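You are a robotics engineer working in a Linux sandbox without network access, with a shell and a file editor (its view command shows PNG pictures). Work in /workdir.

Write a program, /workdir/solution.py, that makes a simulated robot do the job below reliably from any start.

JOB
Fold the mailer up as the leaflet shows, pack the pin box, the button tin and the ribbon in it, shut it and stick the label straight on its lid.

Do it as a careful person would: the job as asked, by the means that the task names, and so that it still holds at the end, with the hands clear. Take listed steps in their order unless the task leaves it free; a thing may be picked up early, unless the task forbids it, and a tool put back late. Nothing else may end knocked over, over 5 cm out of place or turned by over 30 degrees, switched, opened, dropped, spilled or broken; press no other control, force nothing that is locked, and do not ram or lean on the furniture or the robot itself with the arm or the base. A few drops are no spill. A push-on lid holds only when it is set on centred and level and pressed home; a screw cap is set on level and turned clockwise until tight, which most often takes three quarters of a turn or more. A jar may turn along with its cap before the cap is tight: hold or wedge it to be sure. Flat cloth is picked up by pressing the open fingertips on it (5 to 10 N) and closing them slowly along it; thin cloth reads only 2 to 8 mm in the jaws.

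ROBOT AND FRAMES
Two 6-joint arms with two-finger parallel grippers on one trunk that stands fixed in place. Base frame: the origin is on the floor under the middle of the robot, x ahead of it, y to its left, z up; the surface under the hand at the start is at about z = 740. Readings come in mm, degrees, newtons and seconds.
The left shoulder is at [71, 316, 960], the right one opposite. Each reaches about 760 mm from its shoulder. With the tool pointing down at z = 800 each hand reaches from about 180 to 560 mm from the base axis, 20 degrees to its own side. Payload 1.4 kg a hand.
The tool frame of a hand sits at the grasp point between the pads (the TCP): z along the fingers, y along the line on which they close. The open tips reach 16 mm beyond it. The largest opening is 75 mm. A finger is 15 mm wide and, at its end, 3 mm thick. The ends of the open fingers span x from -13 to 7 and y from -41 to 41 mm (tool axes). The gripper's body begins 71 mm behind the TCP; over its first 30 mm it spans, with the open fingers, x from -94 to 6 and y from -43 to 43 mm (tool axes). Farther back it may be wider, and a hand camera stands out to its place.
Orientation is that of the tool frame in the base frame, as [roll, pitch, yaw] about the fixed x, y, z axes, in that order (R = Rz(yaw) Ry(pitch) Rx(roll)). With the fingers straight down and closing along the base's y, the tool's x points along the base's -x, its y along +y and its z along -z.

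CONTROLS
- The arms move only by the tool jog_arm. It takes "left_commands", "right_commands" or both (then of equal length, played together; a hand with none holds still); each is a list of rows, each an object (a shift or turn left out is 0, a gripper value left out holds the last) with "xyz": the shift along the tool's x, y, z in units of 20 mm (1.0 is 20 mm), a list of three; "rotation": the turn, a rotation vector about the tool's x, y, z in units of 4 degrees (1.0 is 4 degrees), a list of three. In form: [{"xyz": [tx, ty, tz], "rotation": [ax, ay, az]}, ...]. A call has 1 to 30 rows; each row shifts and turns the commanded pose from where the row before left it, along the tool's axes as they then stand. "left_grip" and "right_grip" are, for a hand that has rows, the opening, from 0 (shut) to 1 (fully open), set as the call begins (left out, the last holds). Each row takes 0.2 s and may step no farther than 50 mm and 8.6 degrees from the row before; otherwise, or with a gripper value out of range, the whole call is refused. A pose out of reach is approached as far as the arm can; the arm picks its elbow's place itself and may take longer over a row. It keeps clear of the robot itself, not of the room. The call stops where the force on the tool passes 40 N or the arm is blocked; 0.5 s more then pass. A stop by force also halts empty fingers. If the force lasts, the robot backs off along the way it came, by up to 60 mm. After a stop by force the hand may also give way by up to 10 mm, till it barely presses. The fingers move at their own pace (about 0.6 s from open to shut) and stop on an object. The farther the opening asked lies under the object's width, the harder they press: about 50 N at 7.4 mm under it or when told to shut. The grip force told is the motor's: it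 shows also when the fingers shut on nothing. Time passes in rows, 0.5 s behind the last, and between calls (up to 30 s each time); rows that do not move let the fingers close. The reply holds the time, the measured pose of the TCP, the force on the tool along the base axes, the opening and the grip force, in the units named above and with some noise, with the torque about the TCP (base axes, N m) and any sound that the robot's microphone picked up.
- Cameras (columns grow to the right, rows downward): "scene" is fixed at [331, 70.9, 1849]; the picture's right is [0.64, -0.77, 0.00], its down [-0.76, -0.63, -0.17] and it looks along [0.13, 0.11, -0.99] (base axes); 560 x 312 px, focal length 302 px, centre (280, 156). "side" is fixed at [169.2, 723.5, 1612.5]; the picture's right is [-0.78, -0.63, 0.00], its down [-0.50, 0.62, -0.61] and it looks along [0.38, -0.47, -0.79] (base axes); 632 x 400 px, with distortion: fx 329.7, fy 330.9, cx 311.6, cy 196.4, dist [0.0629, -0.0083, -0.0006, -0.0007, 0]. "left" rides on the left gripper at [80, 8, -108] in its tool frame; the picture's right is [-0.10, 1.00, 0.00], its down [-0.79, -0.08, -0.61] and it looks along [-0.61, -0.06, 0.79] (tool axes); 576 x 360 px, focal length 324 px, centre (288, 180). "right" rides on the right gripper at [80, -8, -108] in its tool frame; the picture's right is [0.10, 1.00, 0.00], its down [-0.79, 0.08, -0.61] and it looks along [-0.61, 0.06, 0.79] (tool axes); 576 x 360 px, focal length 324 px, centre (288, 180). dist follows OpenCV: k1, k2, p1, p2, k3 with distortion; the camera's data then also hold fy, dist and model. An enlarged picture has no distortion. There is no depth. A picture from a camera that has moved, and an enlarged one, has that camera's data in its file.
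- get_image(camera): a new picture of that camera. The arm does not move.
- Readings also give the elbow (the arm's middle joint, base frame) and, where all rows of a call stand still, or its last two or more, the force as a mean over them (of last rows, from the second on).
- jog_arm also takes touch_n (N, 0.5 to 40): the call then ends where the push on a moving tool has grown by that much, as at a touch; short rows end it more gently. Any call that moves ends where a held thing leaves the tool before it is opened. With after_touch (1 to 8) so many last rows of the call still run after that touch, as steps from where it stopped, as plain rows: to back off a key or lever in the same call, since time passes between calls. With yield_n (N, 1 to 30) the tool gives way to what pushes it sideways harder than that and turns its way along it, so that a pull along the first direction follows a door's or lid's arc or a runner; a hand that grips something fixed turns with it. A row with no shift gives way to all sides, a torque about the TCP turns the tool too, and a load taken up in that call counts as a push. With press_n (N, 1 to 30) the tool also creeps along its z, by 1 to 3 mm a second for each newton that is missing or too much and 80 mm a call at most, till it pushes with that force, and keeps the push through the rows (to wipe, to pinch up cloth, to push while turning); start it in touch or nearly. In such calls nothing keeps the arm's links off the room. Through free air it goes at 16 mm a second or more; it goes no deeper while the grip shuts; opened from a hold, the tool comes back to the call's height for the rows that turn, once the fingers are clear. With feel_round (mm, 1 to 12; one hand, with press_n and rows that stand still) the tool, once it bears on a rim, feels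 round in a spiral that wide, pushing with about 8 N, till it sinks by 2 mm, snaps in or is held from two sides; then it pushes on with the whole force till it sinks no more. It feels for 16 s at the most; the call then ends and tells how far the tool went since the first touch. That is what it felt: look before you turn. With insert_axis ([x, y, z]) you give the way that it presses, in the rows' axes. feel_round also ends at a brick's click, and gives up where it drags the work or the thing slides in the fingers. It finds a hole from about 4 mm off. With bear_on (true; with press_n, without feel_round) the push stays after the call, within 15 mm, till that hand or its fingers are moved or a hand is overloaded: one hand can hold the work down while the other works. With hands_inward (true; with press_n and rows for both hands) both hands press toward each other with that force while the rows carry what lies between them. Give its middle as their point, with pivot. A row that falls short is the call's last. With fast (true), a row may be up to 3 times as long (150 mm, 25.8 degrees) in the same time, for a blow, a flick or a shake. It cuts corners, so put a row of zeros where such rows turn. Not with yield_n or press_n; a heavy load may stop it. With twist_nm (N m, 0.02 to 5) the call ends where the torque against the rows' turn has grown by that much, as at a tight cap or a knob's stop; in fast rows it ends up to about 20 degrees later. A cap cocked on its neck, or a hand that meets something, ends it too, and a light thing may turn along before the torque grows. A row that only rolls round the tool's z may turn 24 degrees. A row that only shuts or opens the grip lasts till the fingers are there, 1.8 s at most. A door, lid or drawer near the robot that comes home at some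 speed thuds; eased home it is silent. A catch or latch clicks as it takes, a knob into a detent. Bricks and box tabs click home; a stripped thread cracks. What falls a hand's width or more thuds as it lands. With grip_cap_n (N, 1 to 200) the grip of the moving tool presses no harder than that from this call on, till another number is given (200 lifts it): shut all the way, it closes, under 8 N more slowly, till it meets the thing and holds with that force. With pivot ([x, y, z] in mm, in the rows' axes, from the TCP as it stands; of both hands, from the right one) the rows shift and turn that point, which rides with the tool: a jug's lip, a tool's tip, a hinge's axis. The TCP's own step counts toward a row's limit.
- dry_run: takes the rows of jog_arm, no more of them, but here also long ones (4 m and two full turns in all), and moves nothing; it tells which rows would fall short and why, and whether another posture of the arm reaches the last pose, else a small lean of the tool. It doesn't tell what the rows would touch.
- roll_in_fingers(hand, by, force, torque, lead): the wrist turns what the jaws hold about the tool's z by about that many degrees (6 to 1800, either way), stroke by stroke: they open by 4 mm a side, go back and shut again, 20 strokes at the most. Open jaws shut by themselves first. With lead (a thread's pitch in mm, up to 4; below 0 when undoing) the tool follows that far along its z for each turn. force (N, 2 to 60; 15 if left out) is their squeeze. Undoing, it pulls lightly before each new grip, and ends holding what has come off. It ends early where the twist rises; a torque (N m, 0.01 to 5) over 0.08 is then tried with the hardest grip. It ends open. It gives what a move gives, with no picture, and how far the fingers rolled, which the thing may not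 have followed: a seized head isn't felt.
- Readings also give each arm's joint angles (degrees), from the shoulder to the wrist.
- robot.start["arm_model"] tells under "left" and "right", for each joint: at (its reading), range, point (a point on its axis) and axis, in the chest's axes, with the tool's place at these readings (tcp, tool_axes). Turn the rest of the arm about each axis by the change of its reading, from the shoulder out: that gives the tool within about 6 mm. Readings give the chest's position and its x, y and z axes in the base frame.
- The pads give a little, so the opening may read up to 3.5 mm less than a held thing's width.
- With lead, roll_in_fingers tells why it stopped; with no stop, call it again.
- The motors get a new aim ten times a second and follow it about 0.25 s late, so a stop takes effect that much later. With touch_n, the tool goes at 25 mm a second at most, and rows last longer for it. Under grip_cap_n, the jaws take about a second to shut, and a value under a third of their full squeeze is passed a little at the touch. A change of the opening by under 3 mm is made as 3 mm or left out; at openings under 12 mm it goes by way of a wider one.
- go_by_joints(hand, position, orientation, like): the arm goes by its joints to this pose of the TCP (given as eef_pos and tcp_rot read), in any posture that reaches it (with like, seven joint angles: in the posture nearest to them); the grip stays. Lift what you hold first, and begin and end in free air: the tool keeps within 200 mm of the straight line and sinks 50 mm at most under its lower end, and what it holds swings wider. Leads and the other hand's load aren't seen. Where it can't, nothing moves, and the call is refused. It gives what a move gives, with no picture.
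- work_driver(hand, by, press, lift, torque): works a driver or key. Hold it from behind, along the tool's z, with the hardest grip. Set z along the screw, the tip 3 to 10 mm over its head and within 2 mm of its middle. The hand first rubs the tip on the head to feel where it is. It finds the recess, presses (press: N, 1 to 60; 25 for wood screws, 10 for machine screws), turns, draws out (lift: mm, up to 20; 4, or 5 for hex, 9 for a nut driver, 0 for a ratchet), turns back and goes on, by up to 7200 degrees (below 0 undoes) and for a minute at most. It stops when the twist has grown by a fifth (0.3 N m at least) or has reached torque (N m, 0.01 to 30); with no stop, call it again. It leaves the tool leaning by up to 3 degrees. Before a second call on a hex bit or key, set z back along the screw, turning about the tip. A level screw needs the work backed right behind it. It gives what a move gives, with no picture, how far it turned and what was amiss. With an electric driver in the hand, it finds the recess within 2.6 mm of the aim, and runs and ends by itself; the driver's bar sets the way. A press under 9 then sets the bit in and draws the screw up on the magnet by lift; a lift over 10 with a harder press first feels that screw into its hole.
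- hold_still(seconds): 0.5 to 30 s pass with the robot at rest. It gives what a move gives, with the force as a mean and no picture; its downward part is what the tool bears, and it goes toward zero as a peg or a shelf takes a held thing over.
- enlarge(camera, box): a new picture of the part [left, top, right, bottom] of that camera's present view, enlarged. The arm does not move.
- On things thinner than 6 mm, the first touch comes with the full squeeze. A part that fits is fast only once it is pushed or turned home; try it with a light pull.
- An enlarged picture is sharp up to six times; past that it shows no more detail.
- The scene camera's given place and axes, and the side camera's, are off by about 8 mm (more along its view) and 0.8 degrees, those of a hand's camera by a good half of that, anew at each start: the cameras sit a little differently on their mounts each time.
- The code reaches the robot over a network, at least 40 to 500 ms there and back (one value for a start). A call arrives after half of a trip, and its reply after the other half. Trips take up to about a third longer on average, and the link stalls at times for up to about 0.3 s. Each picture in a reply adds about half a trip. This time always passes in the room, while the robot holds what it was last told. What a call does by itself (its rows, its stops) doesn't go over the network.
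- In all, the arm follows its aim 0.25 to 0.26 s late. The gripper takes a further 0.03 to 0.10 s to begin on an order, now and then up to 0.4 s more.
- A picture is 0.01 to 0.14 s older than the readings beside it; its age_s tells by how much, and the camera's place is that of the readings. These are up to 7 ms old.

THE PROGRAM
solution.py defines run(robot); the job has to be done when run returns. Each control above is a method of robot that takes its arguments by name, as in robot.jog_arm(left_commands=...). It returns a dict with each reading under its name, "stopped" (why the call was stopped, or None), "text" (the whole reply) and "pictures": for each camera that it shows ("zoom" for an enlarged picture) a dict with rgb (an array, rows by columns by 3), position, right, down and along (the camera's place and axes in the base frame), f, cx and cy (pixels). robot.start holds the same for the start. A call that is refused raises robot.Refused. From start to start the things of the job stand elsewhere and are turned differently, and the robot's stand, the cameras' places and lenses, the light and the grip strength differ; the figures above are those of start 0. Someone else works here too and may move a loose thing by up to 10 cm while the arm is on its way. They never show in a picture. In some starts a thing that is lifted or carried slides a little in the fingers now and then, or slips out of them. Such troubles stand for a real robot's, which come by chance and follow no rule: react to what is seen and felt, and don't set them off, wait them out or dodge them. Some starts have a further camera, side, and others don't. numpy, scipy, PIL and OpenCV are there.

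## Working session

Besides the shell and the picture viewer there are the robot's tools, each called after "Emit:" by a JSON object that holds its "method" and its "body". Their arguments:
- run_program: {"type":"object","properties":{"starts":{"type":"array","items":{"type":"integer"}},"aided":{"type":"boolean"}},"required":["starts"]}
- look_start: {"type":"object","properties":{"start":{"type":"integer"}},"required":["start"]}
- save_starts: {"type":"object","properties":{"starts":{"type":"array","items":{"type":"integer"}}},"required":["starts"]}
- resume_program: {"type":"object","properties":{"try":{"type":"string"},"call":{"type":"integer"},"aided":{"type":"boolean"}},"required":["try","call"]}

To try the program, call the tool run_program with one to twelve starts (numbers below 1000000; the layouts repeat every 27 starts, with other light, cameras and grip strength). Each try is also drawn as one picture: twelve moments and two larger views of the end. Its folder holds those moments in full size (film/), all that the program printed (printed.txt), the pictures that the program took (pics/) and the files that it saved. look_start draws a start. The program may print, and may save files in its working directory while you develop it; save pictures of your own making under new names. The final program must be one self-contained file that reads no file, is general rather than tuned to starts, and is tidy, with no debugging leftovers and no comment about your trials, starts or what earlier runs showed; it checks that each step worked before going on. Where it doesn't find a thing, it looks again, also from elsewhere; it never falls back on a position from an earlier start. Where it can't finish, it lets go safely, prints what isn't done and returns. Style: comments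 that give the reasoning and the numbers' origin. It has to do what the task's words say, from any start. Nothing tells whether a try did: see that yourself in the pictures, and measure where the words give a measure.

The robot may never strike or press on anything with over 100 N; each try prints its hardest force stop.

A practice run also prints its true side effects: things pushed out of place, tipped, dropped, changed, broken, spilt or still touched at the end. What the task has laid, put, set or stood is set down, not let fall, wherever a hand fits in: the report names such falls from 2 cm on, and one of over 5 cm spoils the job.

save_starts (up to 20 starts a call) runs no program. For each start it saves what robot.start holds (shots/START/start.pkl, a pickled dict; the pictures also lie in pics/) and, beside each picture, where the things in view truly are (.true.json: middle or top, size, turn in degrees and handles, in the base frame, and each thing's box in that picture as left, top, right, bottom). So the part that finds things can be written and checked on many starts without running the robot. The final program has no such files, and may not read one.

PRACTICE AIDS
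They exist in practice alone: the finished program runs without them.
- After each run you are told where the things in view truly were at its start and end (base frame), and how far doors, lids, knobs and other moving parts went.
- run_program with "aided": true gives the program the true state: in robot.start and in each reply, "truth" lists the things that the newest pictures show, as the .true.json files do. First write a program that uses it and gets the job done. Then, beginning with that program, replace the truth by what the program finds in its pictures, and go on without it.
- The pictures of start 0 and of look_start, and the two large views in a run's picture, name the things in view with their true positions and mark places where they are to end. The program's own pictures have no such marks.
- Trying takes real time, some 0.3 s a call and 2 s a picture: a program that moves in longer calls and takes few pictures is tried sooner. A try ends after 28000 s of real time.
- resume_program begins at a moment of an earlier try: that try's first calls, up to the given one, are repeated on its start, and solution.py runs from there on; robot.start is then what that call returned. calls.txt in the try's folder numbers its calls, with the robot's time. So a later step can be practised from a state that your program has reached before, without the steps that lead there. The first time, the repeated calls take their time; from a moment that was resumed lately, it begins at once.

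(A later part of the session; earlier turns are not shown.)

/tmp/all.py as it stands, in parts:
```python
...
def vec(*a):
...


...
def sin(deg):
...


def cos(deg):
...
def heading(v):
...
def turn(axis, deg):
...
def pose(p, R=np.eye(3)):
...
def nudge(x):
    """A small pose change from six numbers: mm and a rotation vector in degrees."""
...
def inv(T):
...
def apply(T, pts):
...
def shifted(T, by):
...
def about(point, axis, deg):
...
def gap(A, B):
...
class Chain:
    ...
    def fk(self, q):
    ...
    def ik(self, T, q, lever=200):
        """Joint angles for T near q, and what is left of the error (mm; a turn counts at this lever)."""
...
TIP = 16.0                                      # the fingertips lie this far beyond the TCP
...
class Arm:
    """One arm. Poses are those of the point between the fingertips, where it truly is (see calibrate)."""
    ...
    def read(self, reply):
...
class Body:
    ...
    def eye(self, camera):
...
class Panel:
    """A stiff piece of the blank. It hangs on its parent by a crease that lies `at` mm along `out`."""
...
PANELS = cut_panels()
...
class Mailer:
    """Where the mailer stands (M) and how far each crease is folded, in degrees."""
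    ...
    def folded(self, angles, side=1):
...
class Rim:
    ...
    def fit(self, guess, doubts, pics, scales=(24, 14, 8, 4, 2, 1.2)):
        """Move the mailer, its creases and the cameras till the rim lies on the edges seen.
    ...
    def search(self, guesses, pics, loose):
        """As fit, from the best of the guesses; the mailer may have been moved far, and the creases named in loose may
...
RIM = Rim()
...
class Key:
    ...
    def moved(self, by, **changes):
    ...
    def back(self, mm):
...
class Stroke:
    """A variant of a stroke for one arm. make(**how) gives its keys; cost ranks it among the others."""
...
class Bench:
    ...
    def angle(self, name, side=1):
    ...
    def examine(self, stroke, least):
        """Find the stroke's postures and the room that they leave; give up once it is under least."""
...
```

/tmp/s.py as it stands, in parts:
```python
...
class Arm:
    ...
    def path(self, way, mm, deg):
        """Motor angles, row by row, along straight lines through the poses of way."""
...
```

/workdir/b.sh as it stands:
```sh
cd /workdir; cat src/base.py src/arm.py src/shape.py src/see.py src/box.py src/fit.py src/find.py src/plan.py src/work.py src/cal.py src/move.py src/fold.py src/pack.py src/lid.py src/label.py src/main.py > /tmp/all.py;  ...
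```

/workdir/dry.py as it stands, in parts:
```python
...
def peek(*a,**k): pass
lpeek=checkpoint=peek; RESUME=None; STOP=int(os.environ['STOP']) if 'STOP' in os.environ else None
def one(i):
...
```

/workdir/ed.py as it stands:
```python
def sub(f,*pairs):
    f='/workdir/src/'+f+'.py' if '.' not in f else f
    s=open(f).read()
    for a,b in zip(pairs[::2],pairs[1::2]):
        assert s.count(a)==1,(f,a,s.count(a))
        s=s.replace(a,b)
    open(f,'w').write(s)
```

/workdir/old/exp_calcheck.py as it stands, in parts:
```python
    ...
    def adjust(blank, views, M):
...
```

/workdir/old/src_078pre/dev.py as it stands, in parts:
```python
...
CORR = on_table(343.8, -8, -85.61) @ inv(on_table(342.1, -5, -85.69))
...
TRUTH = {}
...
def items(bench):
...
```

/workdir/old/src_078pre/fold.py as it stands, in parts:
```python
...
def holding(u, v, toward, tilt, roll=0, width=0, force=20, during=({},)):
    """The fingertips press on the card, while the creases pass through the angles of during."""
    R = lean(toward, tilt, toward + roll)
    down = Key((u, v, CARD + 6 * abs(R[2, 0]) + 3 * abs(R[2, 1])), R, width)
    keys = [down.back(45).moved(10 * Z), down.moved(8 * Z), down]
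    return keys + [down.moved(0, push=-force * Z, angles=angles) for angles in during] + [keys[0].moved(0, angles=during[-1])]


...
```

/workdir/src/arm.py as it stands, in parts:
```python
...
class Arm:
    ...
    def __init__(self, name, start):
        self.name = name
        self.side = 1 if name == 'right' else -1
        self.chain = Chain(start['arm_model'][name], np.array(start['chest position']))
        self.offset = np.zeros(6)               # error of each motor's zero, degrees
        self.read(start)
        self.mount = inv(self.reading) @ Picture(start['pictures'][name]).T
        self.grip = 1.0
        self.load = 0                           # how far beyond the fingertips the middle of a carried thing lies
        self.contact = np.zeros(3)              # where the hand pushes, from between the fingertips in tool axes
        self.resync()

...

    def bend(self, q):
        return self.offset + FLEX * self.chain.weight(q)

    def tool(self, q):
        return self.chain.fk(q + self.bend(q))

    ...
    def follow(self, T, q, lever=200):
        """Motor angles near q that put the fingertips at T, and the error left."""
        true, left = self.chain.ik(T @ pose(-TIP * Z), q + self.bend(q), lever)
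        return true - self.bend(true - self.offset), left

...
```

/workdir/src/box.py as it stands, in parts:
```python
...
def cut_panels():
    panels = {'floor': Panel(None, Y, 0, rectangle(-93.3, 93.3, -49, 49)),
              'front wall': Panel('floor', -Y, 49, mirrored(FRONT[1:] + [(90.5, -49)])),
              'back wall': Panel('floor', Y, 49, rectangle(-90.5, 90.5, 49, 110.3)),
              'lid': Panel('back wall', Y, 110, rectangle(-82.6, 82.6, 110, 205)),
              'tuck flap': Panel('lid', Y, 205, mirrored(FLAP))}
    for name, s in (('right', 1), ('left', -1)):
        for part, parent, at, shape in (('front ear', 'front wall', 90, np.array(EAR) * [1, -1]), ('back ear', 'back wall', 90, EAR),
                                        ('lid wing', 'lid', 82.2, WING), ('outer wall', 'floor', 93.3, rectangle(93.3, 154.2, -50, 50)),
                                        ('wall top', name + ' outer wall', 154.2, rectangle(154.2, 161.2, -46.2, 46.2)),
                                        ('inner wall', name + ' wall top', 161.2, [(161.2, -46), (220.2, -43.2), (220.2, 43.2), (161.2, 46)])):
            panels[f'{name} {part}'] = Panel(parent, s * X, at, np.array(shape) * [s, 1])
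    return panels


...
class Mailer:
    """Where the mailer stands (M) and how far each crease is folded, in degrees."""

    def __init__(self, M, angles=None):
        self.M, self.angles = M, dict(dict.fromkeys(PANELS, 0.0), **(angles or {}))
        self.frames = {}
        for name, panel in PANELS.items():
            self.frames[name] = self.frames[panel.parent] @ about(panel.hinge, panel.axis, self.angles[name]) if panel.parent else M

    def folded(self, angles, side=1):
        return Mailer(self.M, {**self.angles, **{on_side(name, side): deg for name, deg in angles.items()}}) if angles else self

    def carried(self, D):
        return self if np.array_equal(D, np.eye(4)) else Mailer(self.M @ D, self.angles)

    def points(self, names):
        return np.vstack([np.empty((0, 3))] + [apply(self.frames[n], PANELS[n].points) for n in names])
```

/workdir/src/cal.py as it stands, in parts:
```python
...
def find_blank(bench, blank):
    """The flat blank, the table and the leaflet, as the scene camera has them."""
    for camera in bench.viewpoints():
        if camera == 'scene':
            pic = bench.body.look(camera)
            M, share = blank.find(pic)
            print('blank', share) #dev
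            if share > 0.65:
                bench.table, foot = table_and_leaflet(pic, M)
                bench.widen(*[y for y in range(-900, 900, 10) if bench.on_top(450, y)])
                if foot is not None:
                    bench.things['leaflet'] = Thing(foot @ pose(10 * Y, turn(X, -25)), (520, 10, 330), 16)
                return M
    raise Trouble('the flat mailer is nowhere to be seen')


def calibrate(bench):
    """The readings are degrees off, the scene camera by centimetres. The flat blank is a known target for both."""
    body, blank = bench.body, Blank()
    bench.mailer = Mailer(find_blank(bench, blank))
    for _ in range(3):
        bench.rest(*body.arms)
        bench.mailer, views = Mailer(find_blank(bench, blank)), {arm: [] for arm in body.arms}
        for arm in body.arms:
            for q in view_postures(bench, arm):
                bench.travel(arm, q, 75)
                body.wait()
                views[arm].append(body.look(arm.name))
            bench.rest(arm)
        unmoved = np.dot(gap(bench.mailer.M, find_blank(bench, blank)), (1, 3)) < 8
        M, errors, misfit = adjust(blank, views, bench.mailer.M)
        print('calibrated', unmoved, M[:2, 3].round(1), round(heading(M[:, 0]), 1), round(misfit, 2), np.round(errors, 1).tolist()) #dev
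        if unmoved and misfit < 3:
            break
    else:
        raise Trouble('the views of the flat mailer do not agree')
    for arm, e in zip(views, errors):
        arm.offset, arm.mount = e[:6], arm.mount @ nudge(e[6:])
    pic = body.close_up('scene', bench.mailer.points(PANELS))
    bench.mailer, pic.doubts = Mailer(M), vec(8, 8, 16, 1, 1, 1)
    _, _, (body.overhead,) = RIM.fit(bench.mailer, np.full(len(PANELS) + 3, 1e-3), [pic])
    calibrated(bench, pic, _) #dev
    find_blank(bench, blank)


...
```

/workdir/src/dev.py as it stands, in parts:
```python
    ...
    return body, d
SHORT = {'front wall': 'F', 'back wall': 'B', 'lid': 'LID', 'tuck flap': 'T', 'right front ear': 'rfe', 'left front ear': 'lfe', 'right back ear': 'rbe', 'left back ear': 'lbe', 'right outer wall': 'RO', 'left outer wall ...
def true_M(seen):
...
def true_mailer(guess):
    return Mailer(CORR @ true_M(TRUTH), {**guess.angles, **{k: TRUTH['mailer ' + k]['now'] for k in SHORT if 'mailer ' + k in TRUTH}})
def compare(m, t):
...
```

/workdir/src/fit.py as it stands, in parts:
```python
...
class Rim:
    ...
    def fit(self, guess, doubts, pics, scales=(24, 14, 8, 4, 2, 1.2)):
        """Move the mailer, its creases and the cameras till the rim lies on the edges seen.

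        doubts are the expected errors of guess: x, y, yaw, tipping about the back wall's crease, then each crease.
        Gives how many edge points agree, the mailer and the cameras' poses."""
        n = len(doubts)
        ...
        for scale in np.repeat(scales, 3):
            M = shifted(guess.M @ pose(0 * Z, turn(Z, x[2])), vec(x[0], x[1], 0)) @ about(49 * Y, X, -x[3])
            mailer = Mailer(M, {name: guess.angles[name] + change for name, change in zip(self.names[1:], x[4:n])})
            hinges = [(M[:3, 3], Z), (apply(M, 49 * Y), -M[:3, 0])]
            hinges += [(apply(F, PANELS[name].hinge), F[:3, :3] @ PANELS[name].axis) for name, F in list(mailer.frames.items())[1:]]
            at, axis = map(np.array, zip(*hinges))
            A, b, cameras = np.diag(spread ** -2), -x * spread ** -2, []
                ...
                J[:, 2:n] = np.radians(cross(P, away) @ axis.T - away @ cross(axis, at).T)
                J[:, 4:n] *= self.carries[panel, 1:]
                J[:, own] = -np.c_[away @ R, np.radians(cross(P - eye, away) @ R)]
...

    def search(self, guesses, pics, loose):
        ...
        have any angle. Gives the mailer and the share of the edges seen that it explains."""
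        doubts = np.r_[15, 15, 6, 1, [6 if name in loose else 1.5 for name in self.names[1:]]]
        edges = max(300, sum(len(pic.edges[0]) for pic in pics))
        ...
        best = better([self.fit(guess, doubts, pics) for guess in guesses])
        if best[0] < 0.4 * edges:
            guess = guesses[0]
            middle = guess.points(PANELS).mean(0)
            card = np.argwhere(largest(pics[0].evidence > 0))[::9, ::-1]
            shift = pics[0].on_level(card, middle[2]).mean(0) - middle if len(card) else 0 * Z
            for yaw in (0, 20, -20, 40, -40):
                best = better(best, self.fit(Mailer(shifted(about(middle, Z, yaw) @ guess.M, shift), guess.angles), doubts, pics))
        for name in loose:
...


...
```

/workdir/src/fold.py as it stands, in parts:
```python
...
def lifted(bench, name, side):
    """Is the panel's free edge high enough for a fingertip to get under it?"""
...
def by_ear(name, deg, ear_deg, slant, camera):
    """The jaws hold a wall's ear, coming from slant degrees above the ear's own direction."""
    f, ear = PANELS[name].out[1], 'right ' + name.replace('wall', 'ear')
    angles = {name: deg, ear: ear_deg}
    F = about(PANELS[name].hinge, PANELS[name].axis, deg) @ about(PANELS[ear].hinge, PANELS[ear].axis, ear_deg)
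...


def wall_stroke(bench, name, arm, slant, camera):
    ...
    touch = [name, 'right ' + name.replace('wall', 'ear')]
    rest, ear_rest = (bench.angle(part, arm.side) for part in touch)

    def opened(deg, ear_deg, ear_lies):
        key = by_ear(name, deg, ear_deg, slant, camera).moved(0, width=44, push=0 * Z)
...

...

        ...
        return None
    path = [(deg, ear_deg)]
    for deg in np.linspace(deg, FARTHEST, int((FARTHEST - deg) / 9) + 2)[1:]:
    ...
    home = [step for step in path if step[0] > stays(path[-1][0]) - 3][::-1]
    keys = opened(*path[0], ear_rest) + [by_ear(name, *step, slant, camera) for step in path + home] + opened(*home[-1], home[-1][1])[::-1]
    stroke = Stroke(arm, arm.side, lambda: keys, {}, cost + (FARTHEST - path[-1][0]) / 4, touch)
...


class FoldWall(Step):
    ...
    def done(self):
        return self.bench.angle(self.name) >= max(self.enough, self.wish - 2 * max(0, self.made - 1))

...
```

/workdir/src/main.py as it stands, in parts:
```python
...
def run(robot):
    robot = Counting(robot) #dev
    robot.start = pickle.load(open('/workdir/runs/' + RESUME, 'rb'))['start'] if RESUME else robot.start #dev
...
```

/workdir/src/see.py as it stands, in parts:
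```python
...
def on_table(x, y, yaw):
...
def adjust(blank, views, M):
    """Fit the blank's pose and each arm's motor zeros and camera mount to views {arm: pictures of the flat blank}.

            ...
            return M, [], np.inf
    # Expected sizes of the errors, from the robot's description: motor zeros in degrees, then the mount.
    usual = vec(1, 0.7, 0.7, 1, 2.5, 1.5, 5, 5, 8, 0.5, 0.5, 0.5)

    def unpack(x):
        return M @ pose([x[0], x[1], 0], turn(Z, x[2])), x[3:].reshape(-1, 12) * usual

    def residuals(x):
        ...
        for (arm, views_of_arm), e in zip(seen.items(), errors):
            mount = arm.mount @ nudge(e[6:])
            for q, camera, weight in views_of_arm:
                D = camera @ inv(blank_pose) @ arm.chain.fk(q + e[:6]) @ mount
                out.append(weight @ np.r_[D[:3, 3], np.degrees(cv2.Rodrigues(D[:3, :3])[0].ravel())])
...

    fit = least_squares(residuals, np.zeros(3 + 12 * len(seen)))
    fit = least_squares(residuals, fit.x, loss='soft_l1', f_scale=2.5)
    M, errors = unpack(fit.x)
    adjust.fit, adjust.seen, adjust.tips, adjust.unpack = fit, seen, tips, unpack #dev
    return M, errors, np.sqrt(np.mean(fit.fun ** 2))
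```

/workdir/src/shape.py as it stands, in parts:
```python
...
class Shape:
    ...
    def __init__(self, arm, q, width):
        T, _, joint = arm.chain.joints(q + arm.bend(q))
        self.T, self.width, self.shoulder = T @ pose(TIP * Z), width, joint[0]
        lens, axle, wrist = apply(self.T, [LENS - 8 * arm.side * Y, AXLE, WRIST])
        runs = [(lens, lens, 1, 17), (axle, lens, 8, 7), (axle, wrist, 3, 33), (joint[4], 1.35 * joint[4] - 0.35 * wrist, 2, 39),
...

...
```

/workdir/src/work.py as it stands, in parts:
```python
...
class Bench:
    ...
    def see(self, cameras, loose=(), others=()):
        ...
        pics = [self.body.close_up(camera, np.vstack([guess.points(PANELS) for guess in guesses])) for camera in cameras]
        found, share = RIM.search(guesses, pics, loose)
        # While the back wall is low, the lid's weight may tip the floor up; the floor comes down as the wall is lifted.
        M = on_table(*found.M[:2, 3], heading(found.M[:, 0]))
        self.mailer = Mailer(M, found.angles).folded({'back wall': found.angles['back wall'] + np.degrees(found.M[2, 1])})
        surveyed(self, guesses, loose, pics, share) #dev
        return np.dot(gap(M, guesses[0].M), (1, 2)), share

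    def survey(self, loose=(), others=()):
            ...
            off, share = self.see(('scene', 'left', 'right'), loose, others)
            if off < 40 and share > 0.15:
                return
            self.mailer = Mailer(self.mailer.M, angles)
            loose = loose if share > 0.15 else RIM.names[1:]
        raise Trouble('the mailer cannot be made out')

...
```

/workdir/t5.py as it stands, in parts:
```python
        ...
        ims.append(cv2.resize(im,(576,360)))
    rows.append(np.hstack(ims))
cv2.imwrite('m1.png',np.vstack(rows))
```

```bash
cd /workdir && cat > /tmp/e.py <<'E'
from ed import sub
sub('arm','''        self.read(start)
''','''        self.base = np.eye(4)                   # error of the place where it is bolted on
        self.read(start)
''','return self.chain.fk(q + self.bend(q))','return self.base @ self.chain.fk(q + self.bend(q))',
'self.chain.ik(T @ pose(-TIP * Z),','self.chain.ik(inv(self.base) @ T @ pose(-TIP * Z),',
'''    def bend(''','''    def corrected(self, errors):
        """Offset, mount and base with these errors, six for each."""
        shoulder = pose(self.chain.point[0])
        return errors[:6], self.mount @ nudge(errors[6:12]), shoulder @ nudge(errors[12:]) @ inv(shoulder)

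    def bend(''')
sub('shape','''        self.T, self.width, self.shoulder = T @ pose(TIP * Z), width, joint[0]
''','''        joint = apply(arm.base, joint)
        self.T, self.width, self.shoulder = arm.base @ T @ pose(TIP * Z), width, joint[0]
''')
sub('see',"each arm's motor zeros and camera mount to views","each arm's errors (see Arm.corrected) to views",
"motor zeros in degrees, then the mount.","motor zeros in degrees, the mount, the base.",
"usual = vec(1, 0.7, 0.7, 1, 2.5, 1.5, 5, 5, 8, 0.5, 0.5, 0.5)","usual = vec(1, 0.7, 0.7, 1.5, 2, 2, 5, 5, 8, 0.5, 0.5, 0.5, 4, 4, 4, 0.7, 0.7, 0.1)",
"x[3:].reshape(-1, 12) * usual","x[3:].reshape(len(seen), -1) * usual",
"            mount = arm.mount @ nudge(e[6:])\n","            offset, mount, base = arm.corrected(e)\n",
"arm.chain.fk(q + e[:6]) @ mount","base @ arm.chain.fk(q + offset) @ mount","3 + 12 * len(seen)","3 + len(usual) * len(seen)",
"    adjust.fit, adjust.seen, adjust.tips, adjust.unpack = fit, seen, tips, unpack #dev\n","")
sub('cal',"arm.offset, arm.mount = e[:6], arm.mount @ nudge(e[6:])","arm.offset, arm.mount, arm.base = arm.corrected(e)","misfit < 3","misfit < 2.5","            print('blank', share) #dev\n","",", np.round(errors, 1).tolist()) #dev",") #dev")
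sub('box',"Panel(None, Y, 0,","Panel(None, -Y, -49,",
"self.frames[name] = self.frames[panel.parent] @ about(panel.hinge, panel.axis, self.angles[name]) if panel.parent else M","self.frames[name] = self.frames.get(panel.parent, M) @ about(panel.hinge, panel.axis, self.angles[name])",
'''is folded, in degrees."""''','''is folded, in degrees.

    The floor's angle is that by which the lid's weight has tipped it up about its back edge."""''')
sub('fit','''            M = shifted(guess.M @ pose(0 * Z, turn(Z, x[2])), vec(x[0], x[1], 0)) @ about(49 * Y, X, -x[3])
            mailer = Mailer(M, {name: guess.angles[name] + change for name, change in zip(self.names[1:], x[4:n])})
            hinges = [(M[:3, 3], Z), (apply(M, 49 * Y), -M[:3, 0])]
            hinges += [(apply(F, PANELS[name].hinge), F[:3, :3] @ PANELS[name].axis) for name, F in list(mailer.frames.items())[1:]]
''','''            M = shifted(guess.M @ pose(0 * Z, turn(Z, x[2])), vec(x[0], x[1], 0))
            mailer = Mailer(M, {name: guess.angles[name] + change for name, change in zip(self.names, x[3:n])})
            hinges = [(M[:3, 3], Z)] + [(apply(F, PANELS[name].hinge), F[:3, :3] @ PANELS[name].axis) for name, F in mailer.frames.items()]
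''',"J[:, 4:n] *= self.carries[panel, 1:]","J[:, 3:n] *= self.carries[panel]","x, y, yaw, tipping about the back wall's crease, then each crease.","x, y, yaw, then each panel's angle.",
"doubts = np.r_[15, 15, 6, 1, [6 if name in loose else 1.5 for name in self.names[1:]]]","doubts = np.r_[15, 15, 6, [6 if name in loose else 1.5 for name in self.names]]",
'''        if best[0] < 0.4 * edges:
            guess = guesses[0]
''','''        for guess in (guesses[0].folded({'floor': deg}) for deg in (0, guesses[0].angles['back wall'])):
            if best[0] > 0.35 * edges:
                break
''',"for yaw in (0, 20, -20, 40, -40):\n                best = better(best, self.fit(Mailer(shifted(about(middle, Z, yaw) @ guess.M, shift), guess.angles), doubts, pics))",
"for M in [guess.M] + [shifted(about(middle, Z, yaw) @ guess.M, shift) for yaw in (0, 20, -20, 40, -40)]:\n                best = better(best, self.fit(Mailer(M, guess.angles), doubts, pics))")
sub('work','''        found, share = RIM.search(guesses, pics, loose)
        # While the back wall is low, the lid's weight may tip the floor up; the floor comes down as the wall is lifted.
        M = on_table(*found.M[:2, 3], heading(found.M[:, 0]))
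        self.mailer = Mailer(M, found.angles).folded({'back wall': found.angles['back wall'] + np.degrees(found.M[2, 1])})
''','''        self.mailer, share = RIM.search(guesses, pics, loose)
''',"np.dot(gap(M, guesses[0].M)","np.dot(gap(self.mailer.M, guesses[0].M)","share > 0.15:\n","share > 0.2:\n","share > 0.15 else","share > 0.2 else")
s=open('src/fold.py').read()
a=s.index("    def opened(deg, ear_deg, ear_lies)"); b=s.index("    path = [(deg, ear_deg)]")
s=s[:a]+'''    rest -= bench.angle('floor')            # a tipped floor comes down as the back wall is lifted

    def opened(held, lying):
        """Turned as they will hold the ear, but centred on it as it lies, and the lower finger above the table."""
        key, card = (by_ear(name, *degs, slant, camera) for degs in (held, lying))
        key = card.moved(15 * (key.R - card.R)[:, 2], R=key.R, width=48, push=0 * Z)
        key.point[2] = max(key.point[2], 4 + 24 * abs(key.R[2, 1]))
        return [key.moved(42 * turn(PANELS[name].axis, lying[0]) @ vec(cos(lying[1]), 0, sin(lying[1]))), key]

    def fits(*keys, touch=touch):
        return bench.examine(Stroke(arm, arm.side, lambda: keys, {}, 0, touch), 3) >= 3

    for cost, deg, ear_deg in sorted((late / 5 + abs(bent) / 15, rest + late, ear_rest + bent) for late in (0, 6, 12) for bent in (0, 12, -12, 24, -24)):
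        # Only where the wall still lies flat may the lower finger wedge the ear up on its way in.
        if fits(by_ear(name, deg, ear_deg, slant, camera)) and fits(*opened((deg, ear_deg), (rest, ear_rest)), touch=touch * (rest < 15)):
            break
    else:
        return None
'''+s[b:]
s=s.replace("for part in touch)\n\n    rest -=","for part in touch)\n    rest -=").replace("touch * (rest < 15)","touch if rest < 15 else ()")
s=s.replace("opened(*path[0], ear_rest)","opened(path[0], (rest, ear_rest))").replace("opened(*home[-1], home[-1][1])","opened(home[-1], home[-1])").replace("angles = {name: deg, ear: ear_deg}","angles = {'floor': 0, name: deg, ear: ear_deg}")
s=s.replace("return self.bench.angle(self.name) >= max","return self.bench.angle(self.name) - self.bench.angle('floor') >= max")
open('src/fold.py','w').write(s)
sub('move','''R, 56)
        keys = [down.back(45).moved(10 * Z),''','''R, 56, angles={'floor': 0})
        keys = [down.back(45).moved((10 + bench.angle('floor')) * Z, angles={}),''')
sub('dev',"SHORT = {","SHORT = {'floor': 'tip', ","if k == 'floor'" if 0 else "    return Mailer(CORR @ true_M(TRUTH), {**guess.angles,","    return Mailer(CORR @ true_M(TRUTH), {**guess.angles, 'floor': TRUTH['mailer']['tilt'] or 0,")
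sub('/workdir/t5.py',"rows.append(np.hstack(ims))","rows.append(np.hstack(ims+[0*ims[0]]*(3-len(ims))))")
E
PYTHONPATH=. python3 /tmp/e.py; echo "STOP = None" > exp.py; sh b.sh; STOP=5 python3 dry.py 8 0 2 5; grep -h "\* \|==\|here" /tmp/dry/8.txt /tmp/dry/0.txt | cut -c1-150
```

```text
0: 40s calls 115 sim 300s moves 3 tries 9 troubles 0 staged 0 
8: 50s calls 134 sim 343s moves 5 tries 9 troubles 0 staged 0 
2: 27s calls 102 sim 270s moves 1 tries 9 troubles 0 staged 0 
5: 47s calls 114 sim 298s moves 4 tries 8 troubles 0 staged 0 
== lift the right back ear #0 call 3 real 0 cpu 0
  * 1.5 left 1 {deg: 60, tilt: 8} 
== fold up the back wall #0 call 12 real 1 cpu 0
  here inf free 28.2 best 30.6 after 2
  * move [395.  40.] -75 x0.8 left 1 {u: -124, toward: 180, tilt: 0} 
  * move [395.  40.] -75 x1.0 left 1 {u: -124, toward: 180, tilt: 0} 
  * 30.9 right 1 (0, 1, array([[ 0, 53], [44, 45]])) table:3 things:6
== fold up the back wall #1 call 38 real 10 cpu 10
  * 24.2 left -1 (24, 1, array([[27, 80], [24, 24]])) table:5 things:5 card:3
== fold up the back wall #2 call 48 real 17 cpu 17
  here inf free 3.7 best 3.6 after 2
  * move [395.  80.] -75 x1.0 left 1 {u: -124, toward: 180, tilt: 0} 
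  * 5.5 left -1 (56, -1, array([[ 44, 151], [ 12, -44]])) reach:4 things:7 aim:6
== lift the right inner wall #0 call 67 real 34 cpu 33
  * 6.3 right 1 {deg: 50, tilt: 24} 
== lift the left inner wall #0 call 77 real 34 cpu 34
  here inf free 6.3 best 6.8 after 4
  * move [395.   0.] -90 x1.0 left 1 {u: -124, toward: 0, tilt: -15} 
  * 6.6 left -1 {deg: 50, tilt: 16} card:3
== lift the right front ear #0 call 96 real 38 cpu 38
  * 1.7 right -1 {deg: 60, tilt: 0} card:6 aimtrunk:6
== fold up the front wall #0 call 106 real 40 cpu 39
  * 34.9 left -1 (8, -1, array([[ 0, 36], [44, 51]])) card:6 aimtrunk:5
== fold up the front wall #1 call 116 real 43 cpu 43
  here 27.8 free 13.4 best 13.4 after 0
  * move [425.   0.] -90 x1.0 left 1 {u: -124, toward: 0, tilt: -15} card:4
  * 15.3 left -1 (56, -1, array([[ 28, 125], [ 68,-7]])) trunk:8 card:5 aimtrunk:4
== lift the right back ear #0 call 2 real 0 cpu 0
  * 3.7 left 1 {deg: 60, tilt: 16} 
== fold up the back wall #0 call 11 real 1 cpu 1
  * 32.4 right 1 (0, 1, array([[12, 56], [44, 52]])) table:5 things:4
== fold up the back wall #1 call 21 real 4 cpu 4
  * 22.4 right 1 (24, 1, array([[29, 81], [24, 24]])) table:4 card:3
== fold up the back wall #2 call 31 real 10 cpu 10
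  here inf free 3.7 best 3.5 after 1
  * move [395. 120.] -75 x0.9 left 1 {u: 124, toward: 180, tilt: 0} 
  * move [395. 120.] -75 x1.0 left 1 {u: 124, toward: 180, tilt: 0} 
  * 2.4 left -1 (56, -1, array([[ 51, 160], [ 12, -51]])) aimtrunk:9
== lift the right inner wall #0 call 58 real 25 cpu 25
  * 6.3 right 1 {deg: 50, tilt: 24} 
== lift the left inner wall #0 call 67 real 26 cpu 26
  here 17.5 free 6.3 best 6.3 after 0
  * move [425.  80.] -90 x1.0 left 1 {u: -124, toward: 0, tilt: -15} 
  * 6.6 left -1 {deg: 50, tilt: 24} aimtrunk:9
== lift the right front ear #0 call 85 real 28 cpu 28
  * 1.7 left 1 {deg: 60, tilt: 8} aimtrunk:9
== fold up the front wall #0 call 95 real 30 cpu 29
  * 34.2 right 1 (16, -1, array([[ 0, 44], [32, 53]])) card:-0
== fold up the front wall #1 call 105 real 33 cpu 33
  * 12.7 left -1 (48, -1, array([[ 34, 135], [ 24, -18]])) reach:4 trunk:8 table:5 card:8 aim:6
```

```bash
cd /workdir && cat >> src/dev.py <<'E'
def to_log():
    import builtins
    global print
    def print(*a):
        with open('log.txt', 'a') as f: builtins.print(*a, file=f)
        if str(a[0]).startswith(('Done', 'Stopped')): builtins.print(str(a[0]).split('\n')[0])
E
sed -i 's/^    robot = Counting(robot) #dev/    robot = Counting(robot); to_log() #dev/' src/main.py; sed -i 's/^lpeek=checkpoint=peek/to_log=lpeek=checkpoint=peek/' dry.py; sh b.sh
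cat > lg <<'E'
#!/bin/sh
# lg NNN_startS [from-pattern]
f=$(ls -d /workdir/runs/$1* | head -1)/log.txt
sed -n "/${2:-.}/,\$p" $f | grep -v "held thing left" | sed 's/ real [0-9]* cpu [0-9]*//; s/  */ /g; s/\. / /g; s/\.\]/]/g; s/\[ /[/g; s/; the commanded pose is now the measured one//; s/array//; s/^SAVED //' | cut -c1-${W:-210}
E
chmod +x lg
```

```text
(no output)
```

Emit:
{"method": "run_program", "body": {"starts": [8], "aided": true}}

```text
start 8: the program ran to its end; ended at 2581 s after 1365 calls; force stops 0; side effects: none; picture: runs/081_start8/film.png
truly, at the start (base frame, mm): mailer middle [356.0, 19.0, 741.0], turned -120.0 degrees; pin box middle [529.0, 301.0, 756.0], turned 80.0 degrees; mailer inside top [359.0, 17.0, 743.0], turned -120.0 degrees; button tin middle [604.0, 280.0, 756.0], turned 62.0 degrees; ribbon middle [454.0, 323.0, 756.0], turned 94.0 degrees; label middle [413.0, -328.0, 815.0], turned -117.0 degrees; mailer right front ear middle [232.0, -37.0, 741.0], turned to -0.0 degrees (shut 90.0, open 0.0); mailer right outer wall middle [293.0, -88.0, 741.0], turned to -0.0 degrees (shut 90.0, open 0.0); mailer right wall top middle [276.0, -117.0, 741.0], turned to 0.0 degrees (shut 90.0, open 0.0); mailer right inner wall middle [260.0, -145.0, 741.0], turned to 0.0 degrees (shut 90.0, open 0.0); mailer front wall middle [287.0, 59.0, 741.0], turned to -0.0 degrees (shut 90.0, open 0.0); mailer right back ear middle [367.0, -116.0, 741.0], turned to 0.0 degrees (shut 90.0, open 0.0); mailer back wall middle [425.0, -21.0, 741.0], turned to 0.0 degrees (shut 90.0, open 0.0); mailer left front ear middle [345.0, 155.0, 741.0], turned to -0.0 degrees (shut 90.0, open 0.0); mailer right lid wing middle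 [439.0, -150.0, 741.0], turned to 0.0 degrees (shut 90.0, open 0.0); mailer lid middle [492.0, -60.0, 741.0], turned to -0.0 degrees (shut 90.0, open 0.0)
truly, at the end (base frame, mm): mailer middle [408.0, 35.0, 741.0], turned -91.0 degrees; pin box middle [390.0, -18.0, 751.0], turned 170.0 degrees; mailer inside top [412.0, 35.0, 743.0], turned -91.0 degrees; button tin middle [407.0, 88.0, 751.0], turned 136.0 degrees; ribbon middle [407.0, 31.0, 751.0], turned -175.0 degrees; label middle [408.0, 33.0, 810.0], turned -92.0 degrees; label feeder middle [451.0, -348.0, 777.0], turned -117.0 degrees; mailer left wall top middle [410.0, 125.0, 803.0], turned to 77.2 degrees (shut 90.0, open 0.0); parts board middle [531.0, 302.0, 744.0], turned 74.0 degrees; mailer left front ear middle [382.0, 126.0, 771.0], turned to 89.4 degrees (shut 90.0, open 0.0); mailer left outer wall middle [410.0, 128.0, 772.0], turned to 89.7 degrees (shut 90.0, open 0.0); mailer left lid wing middle [408.0, 115.0, 786.0], turned to 94.2 degrees (shut 90.0, open 0.0); mailer left inner wall middle [410.0, 121.0, 774.0], turned to 101.9 degrees (shut 90.0, open 0.0); mailer left back ear middle [437.0, 124.0, 770.0], turned to 89.4 degrees (shut 90.0, open 0.0); mailer right wall top middle [406.0, -55.0, 803.0], turned to 82.1 degrees (shut 90.0, open 0.0); mailer right front ear middle [378.0, -55.0, 771.0], turned to 89.4 degrees (shut 90.0, open 0.0)
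truly, parts that move: mailer right front ear turns from 90 (shut) to 0 (open) degrees: -0 at the start, -20.2 to 156 on the way, 89.4 at the end; mailer right outer wall turns from 90 (shut) to 0 (open) degrees: -0 at the start, -0.1 to 90.5 on the way, 89.6 at the end; mailer right wall top turns from 90 (shut) to 0 (open) degrees: 0 at the start, -0.9 to 82.4 on the way, 82.1 at the end; mailer right inner wall turns from 90 (shut) to 0 (open) degrees: 0 at the start, 0 to 133.5 on the way, 97.2 at the end; mailer front wall turns from 90 (shut) to 0 (open) degrees: -0 at the start, -0 to 128.4 on the way, 89.7 at the end; mailer right back ear turns from 90 (shut) to 0 (open) degrees: 0 at the start, -48.3 to 131.8 on the way, 89.4 at the end; mailer back wall turns from 90 (shut) to 0 (open) degrees: 0 at the start, 0 to 149.3 on the way, 91.3 at the end; mailer left front ear turns from 90 (shut) to 0 (open) degrees: -0 at the start, -0 to 148 on the way, 89.4 at the end
Done: the mailer is folded, packed, shut and labelled.
```

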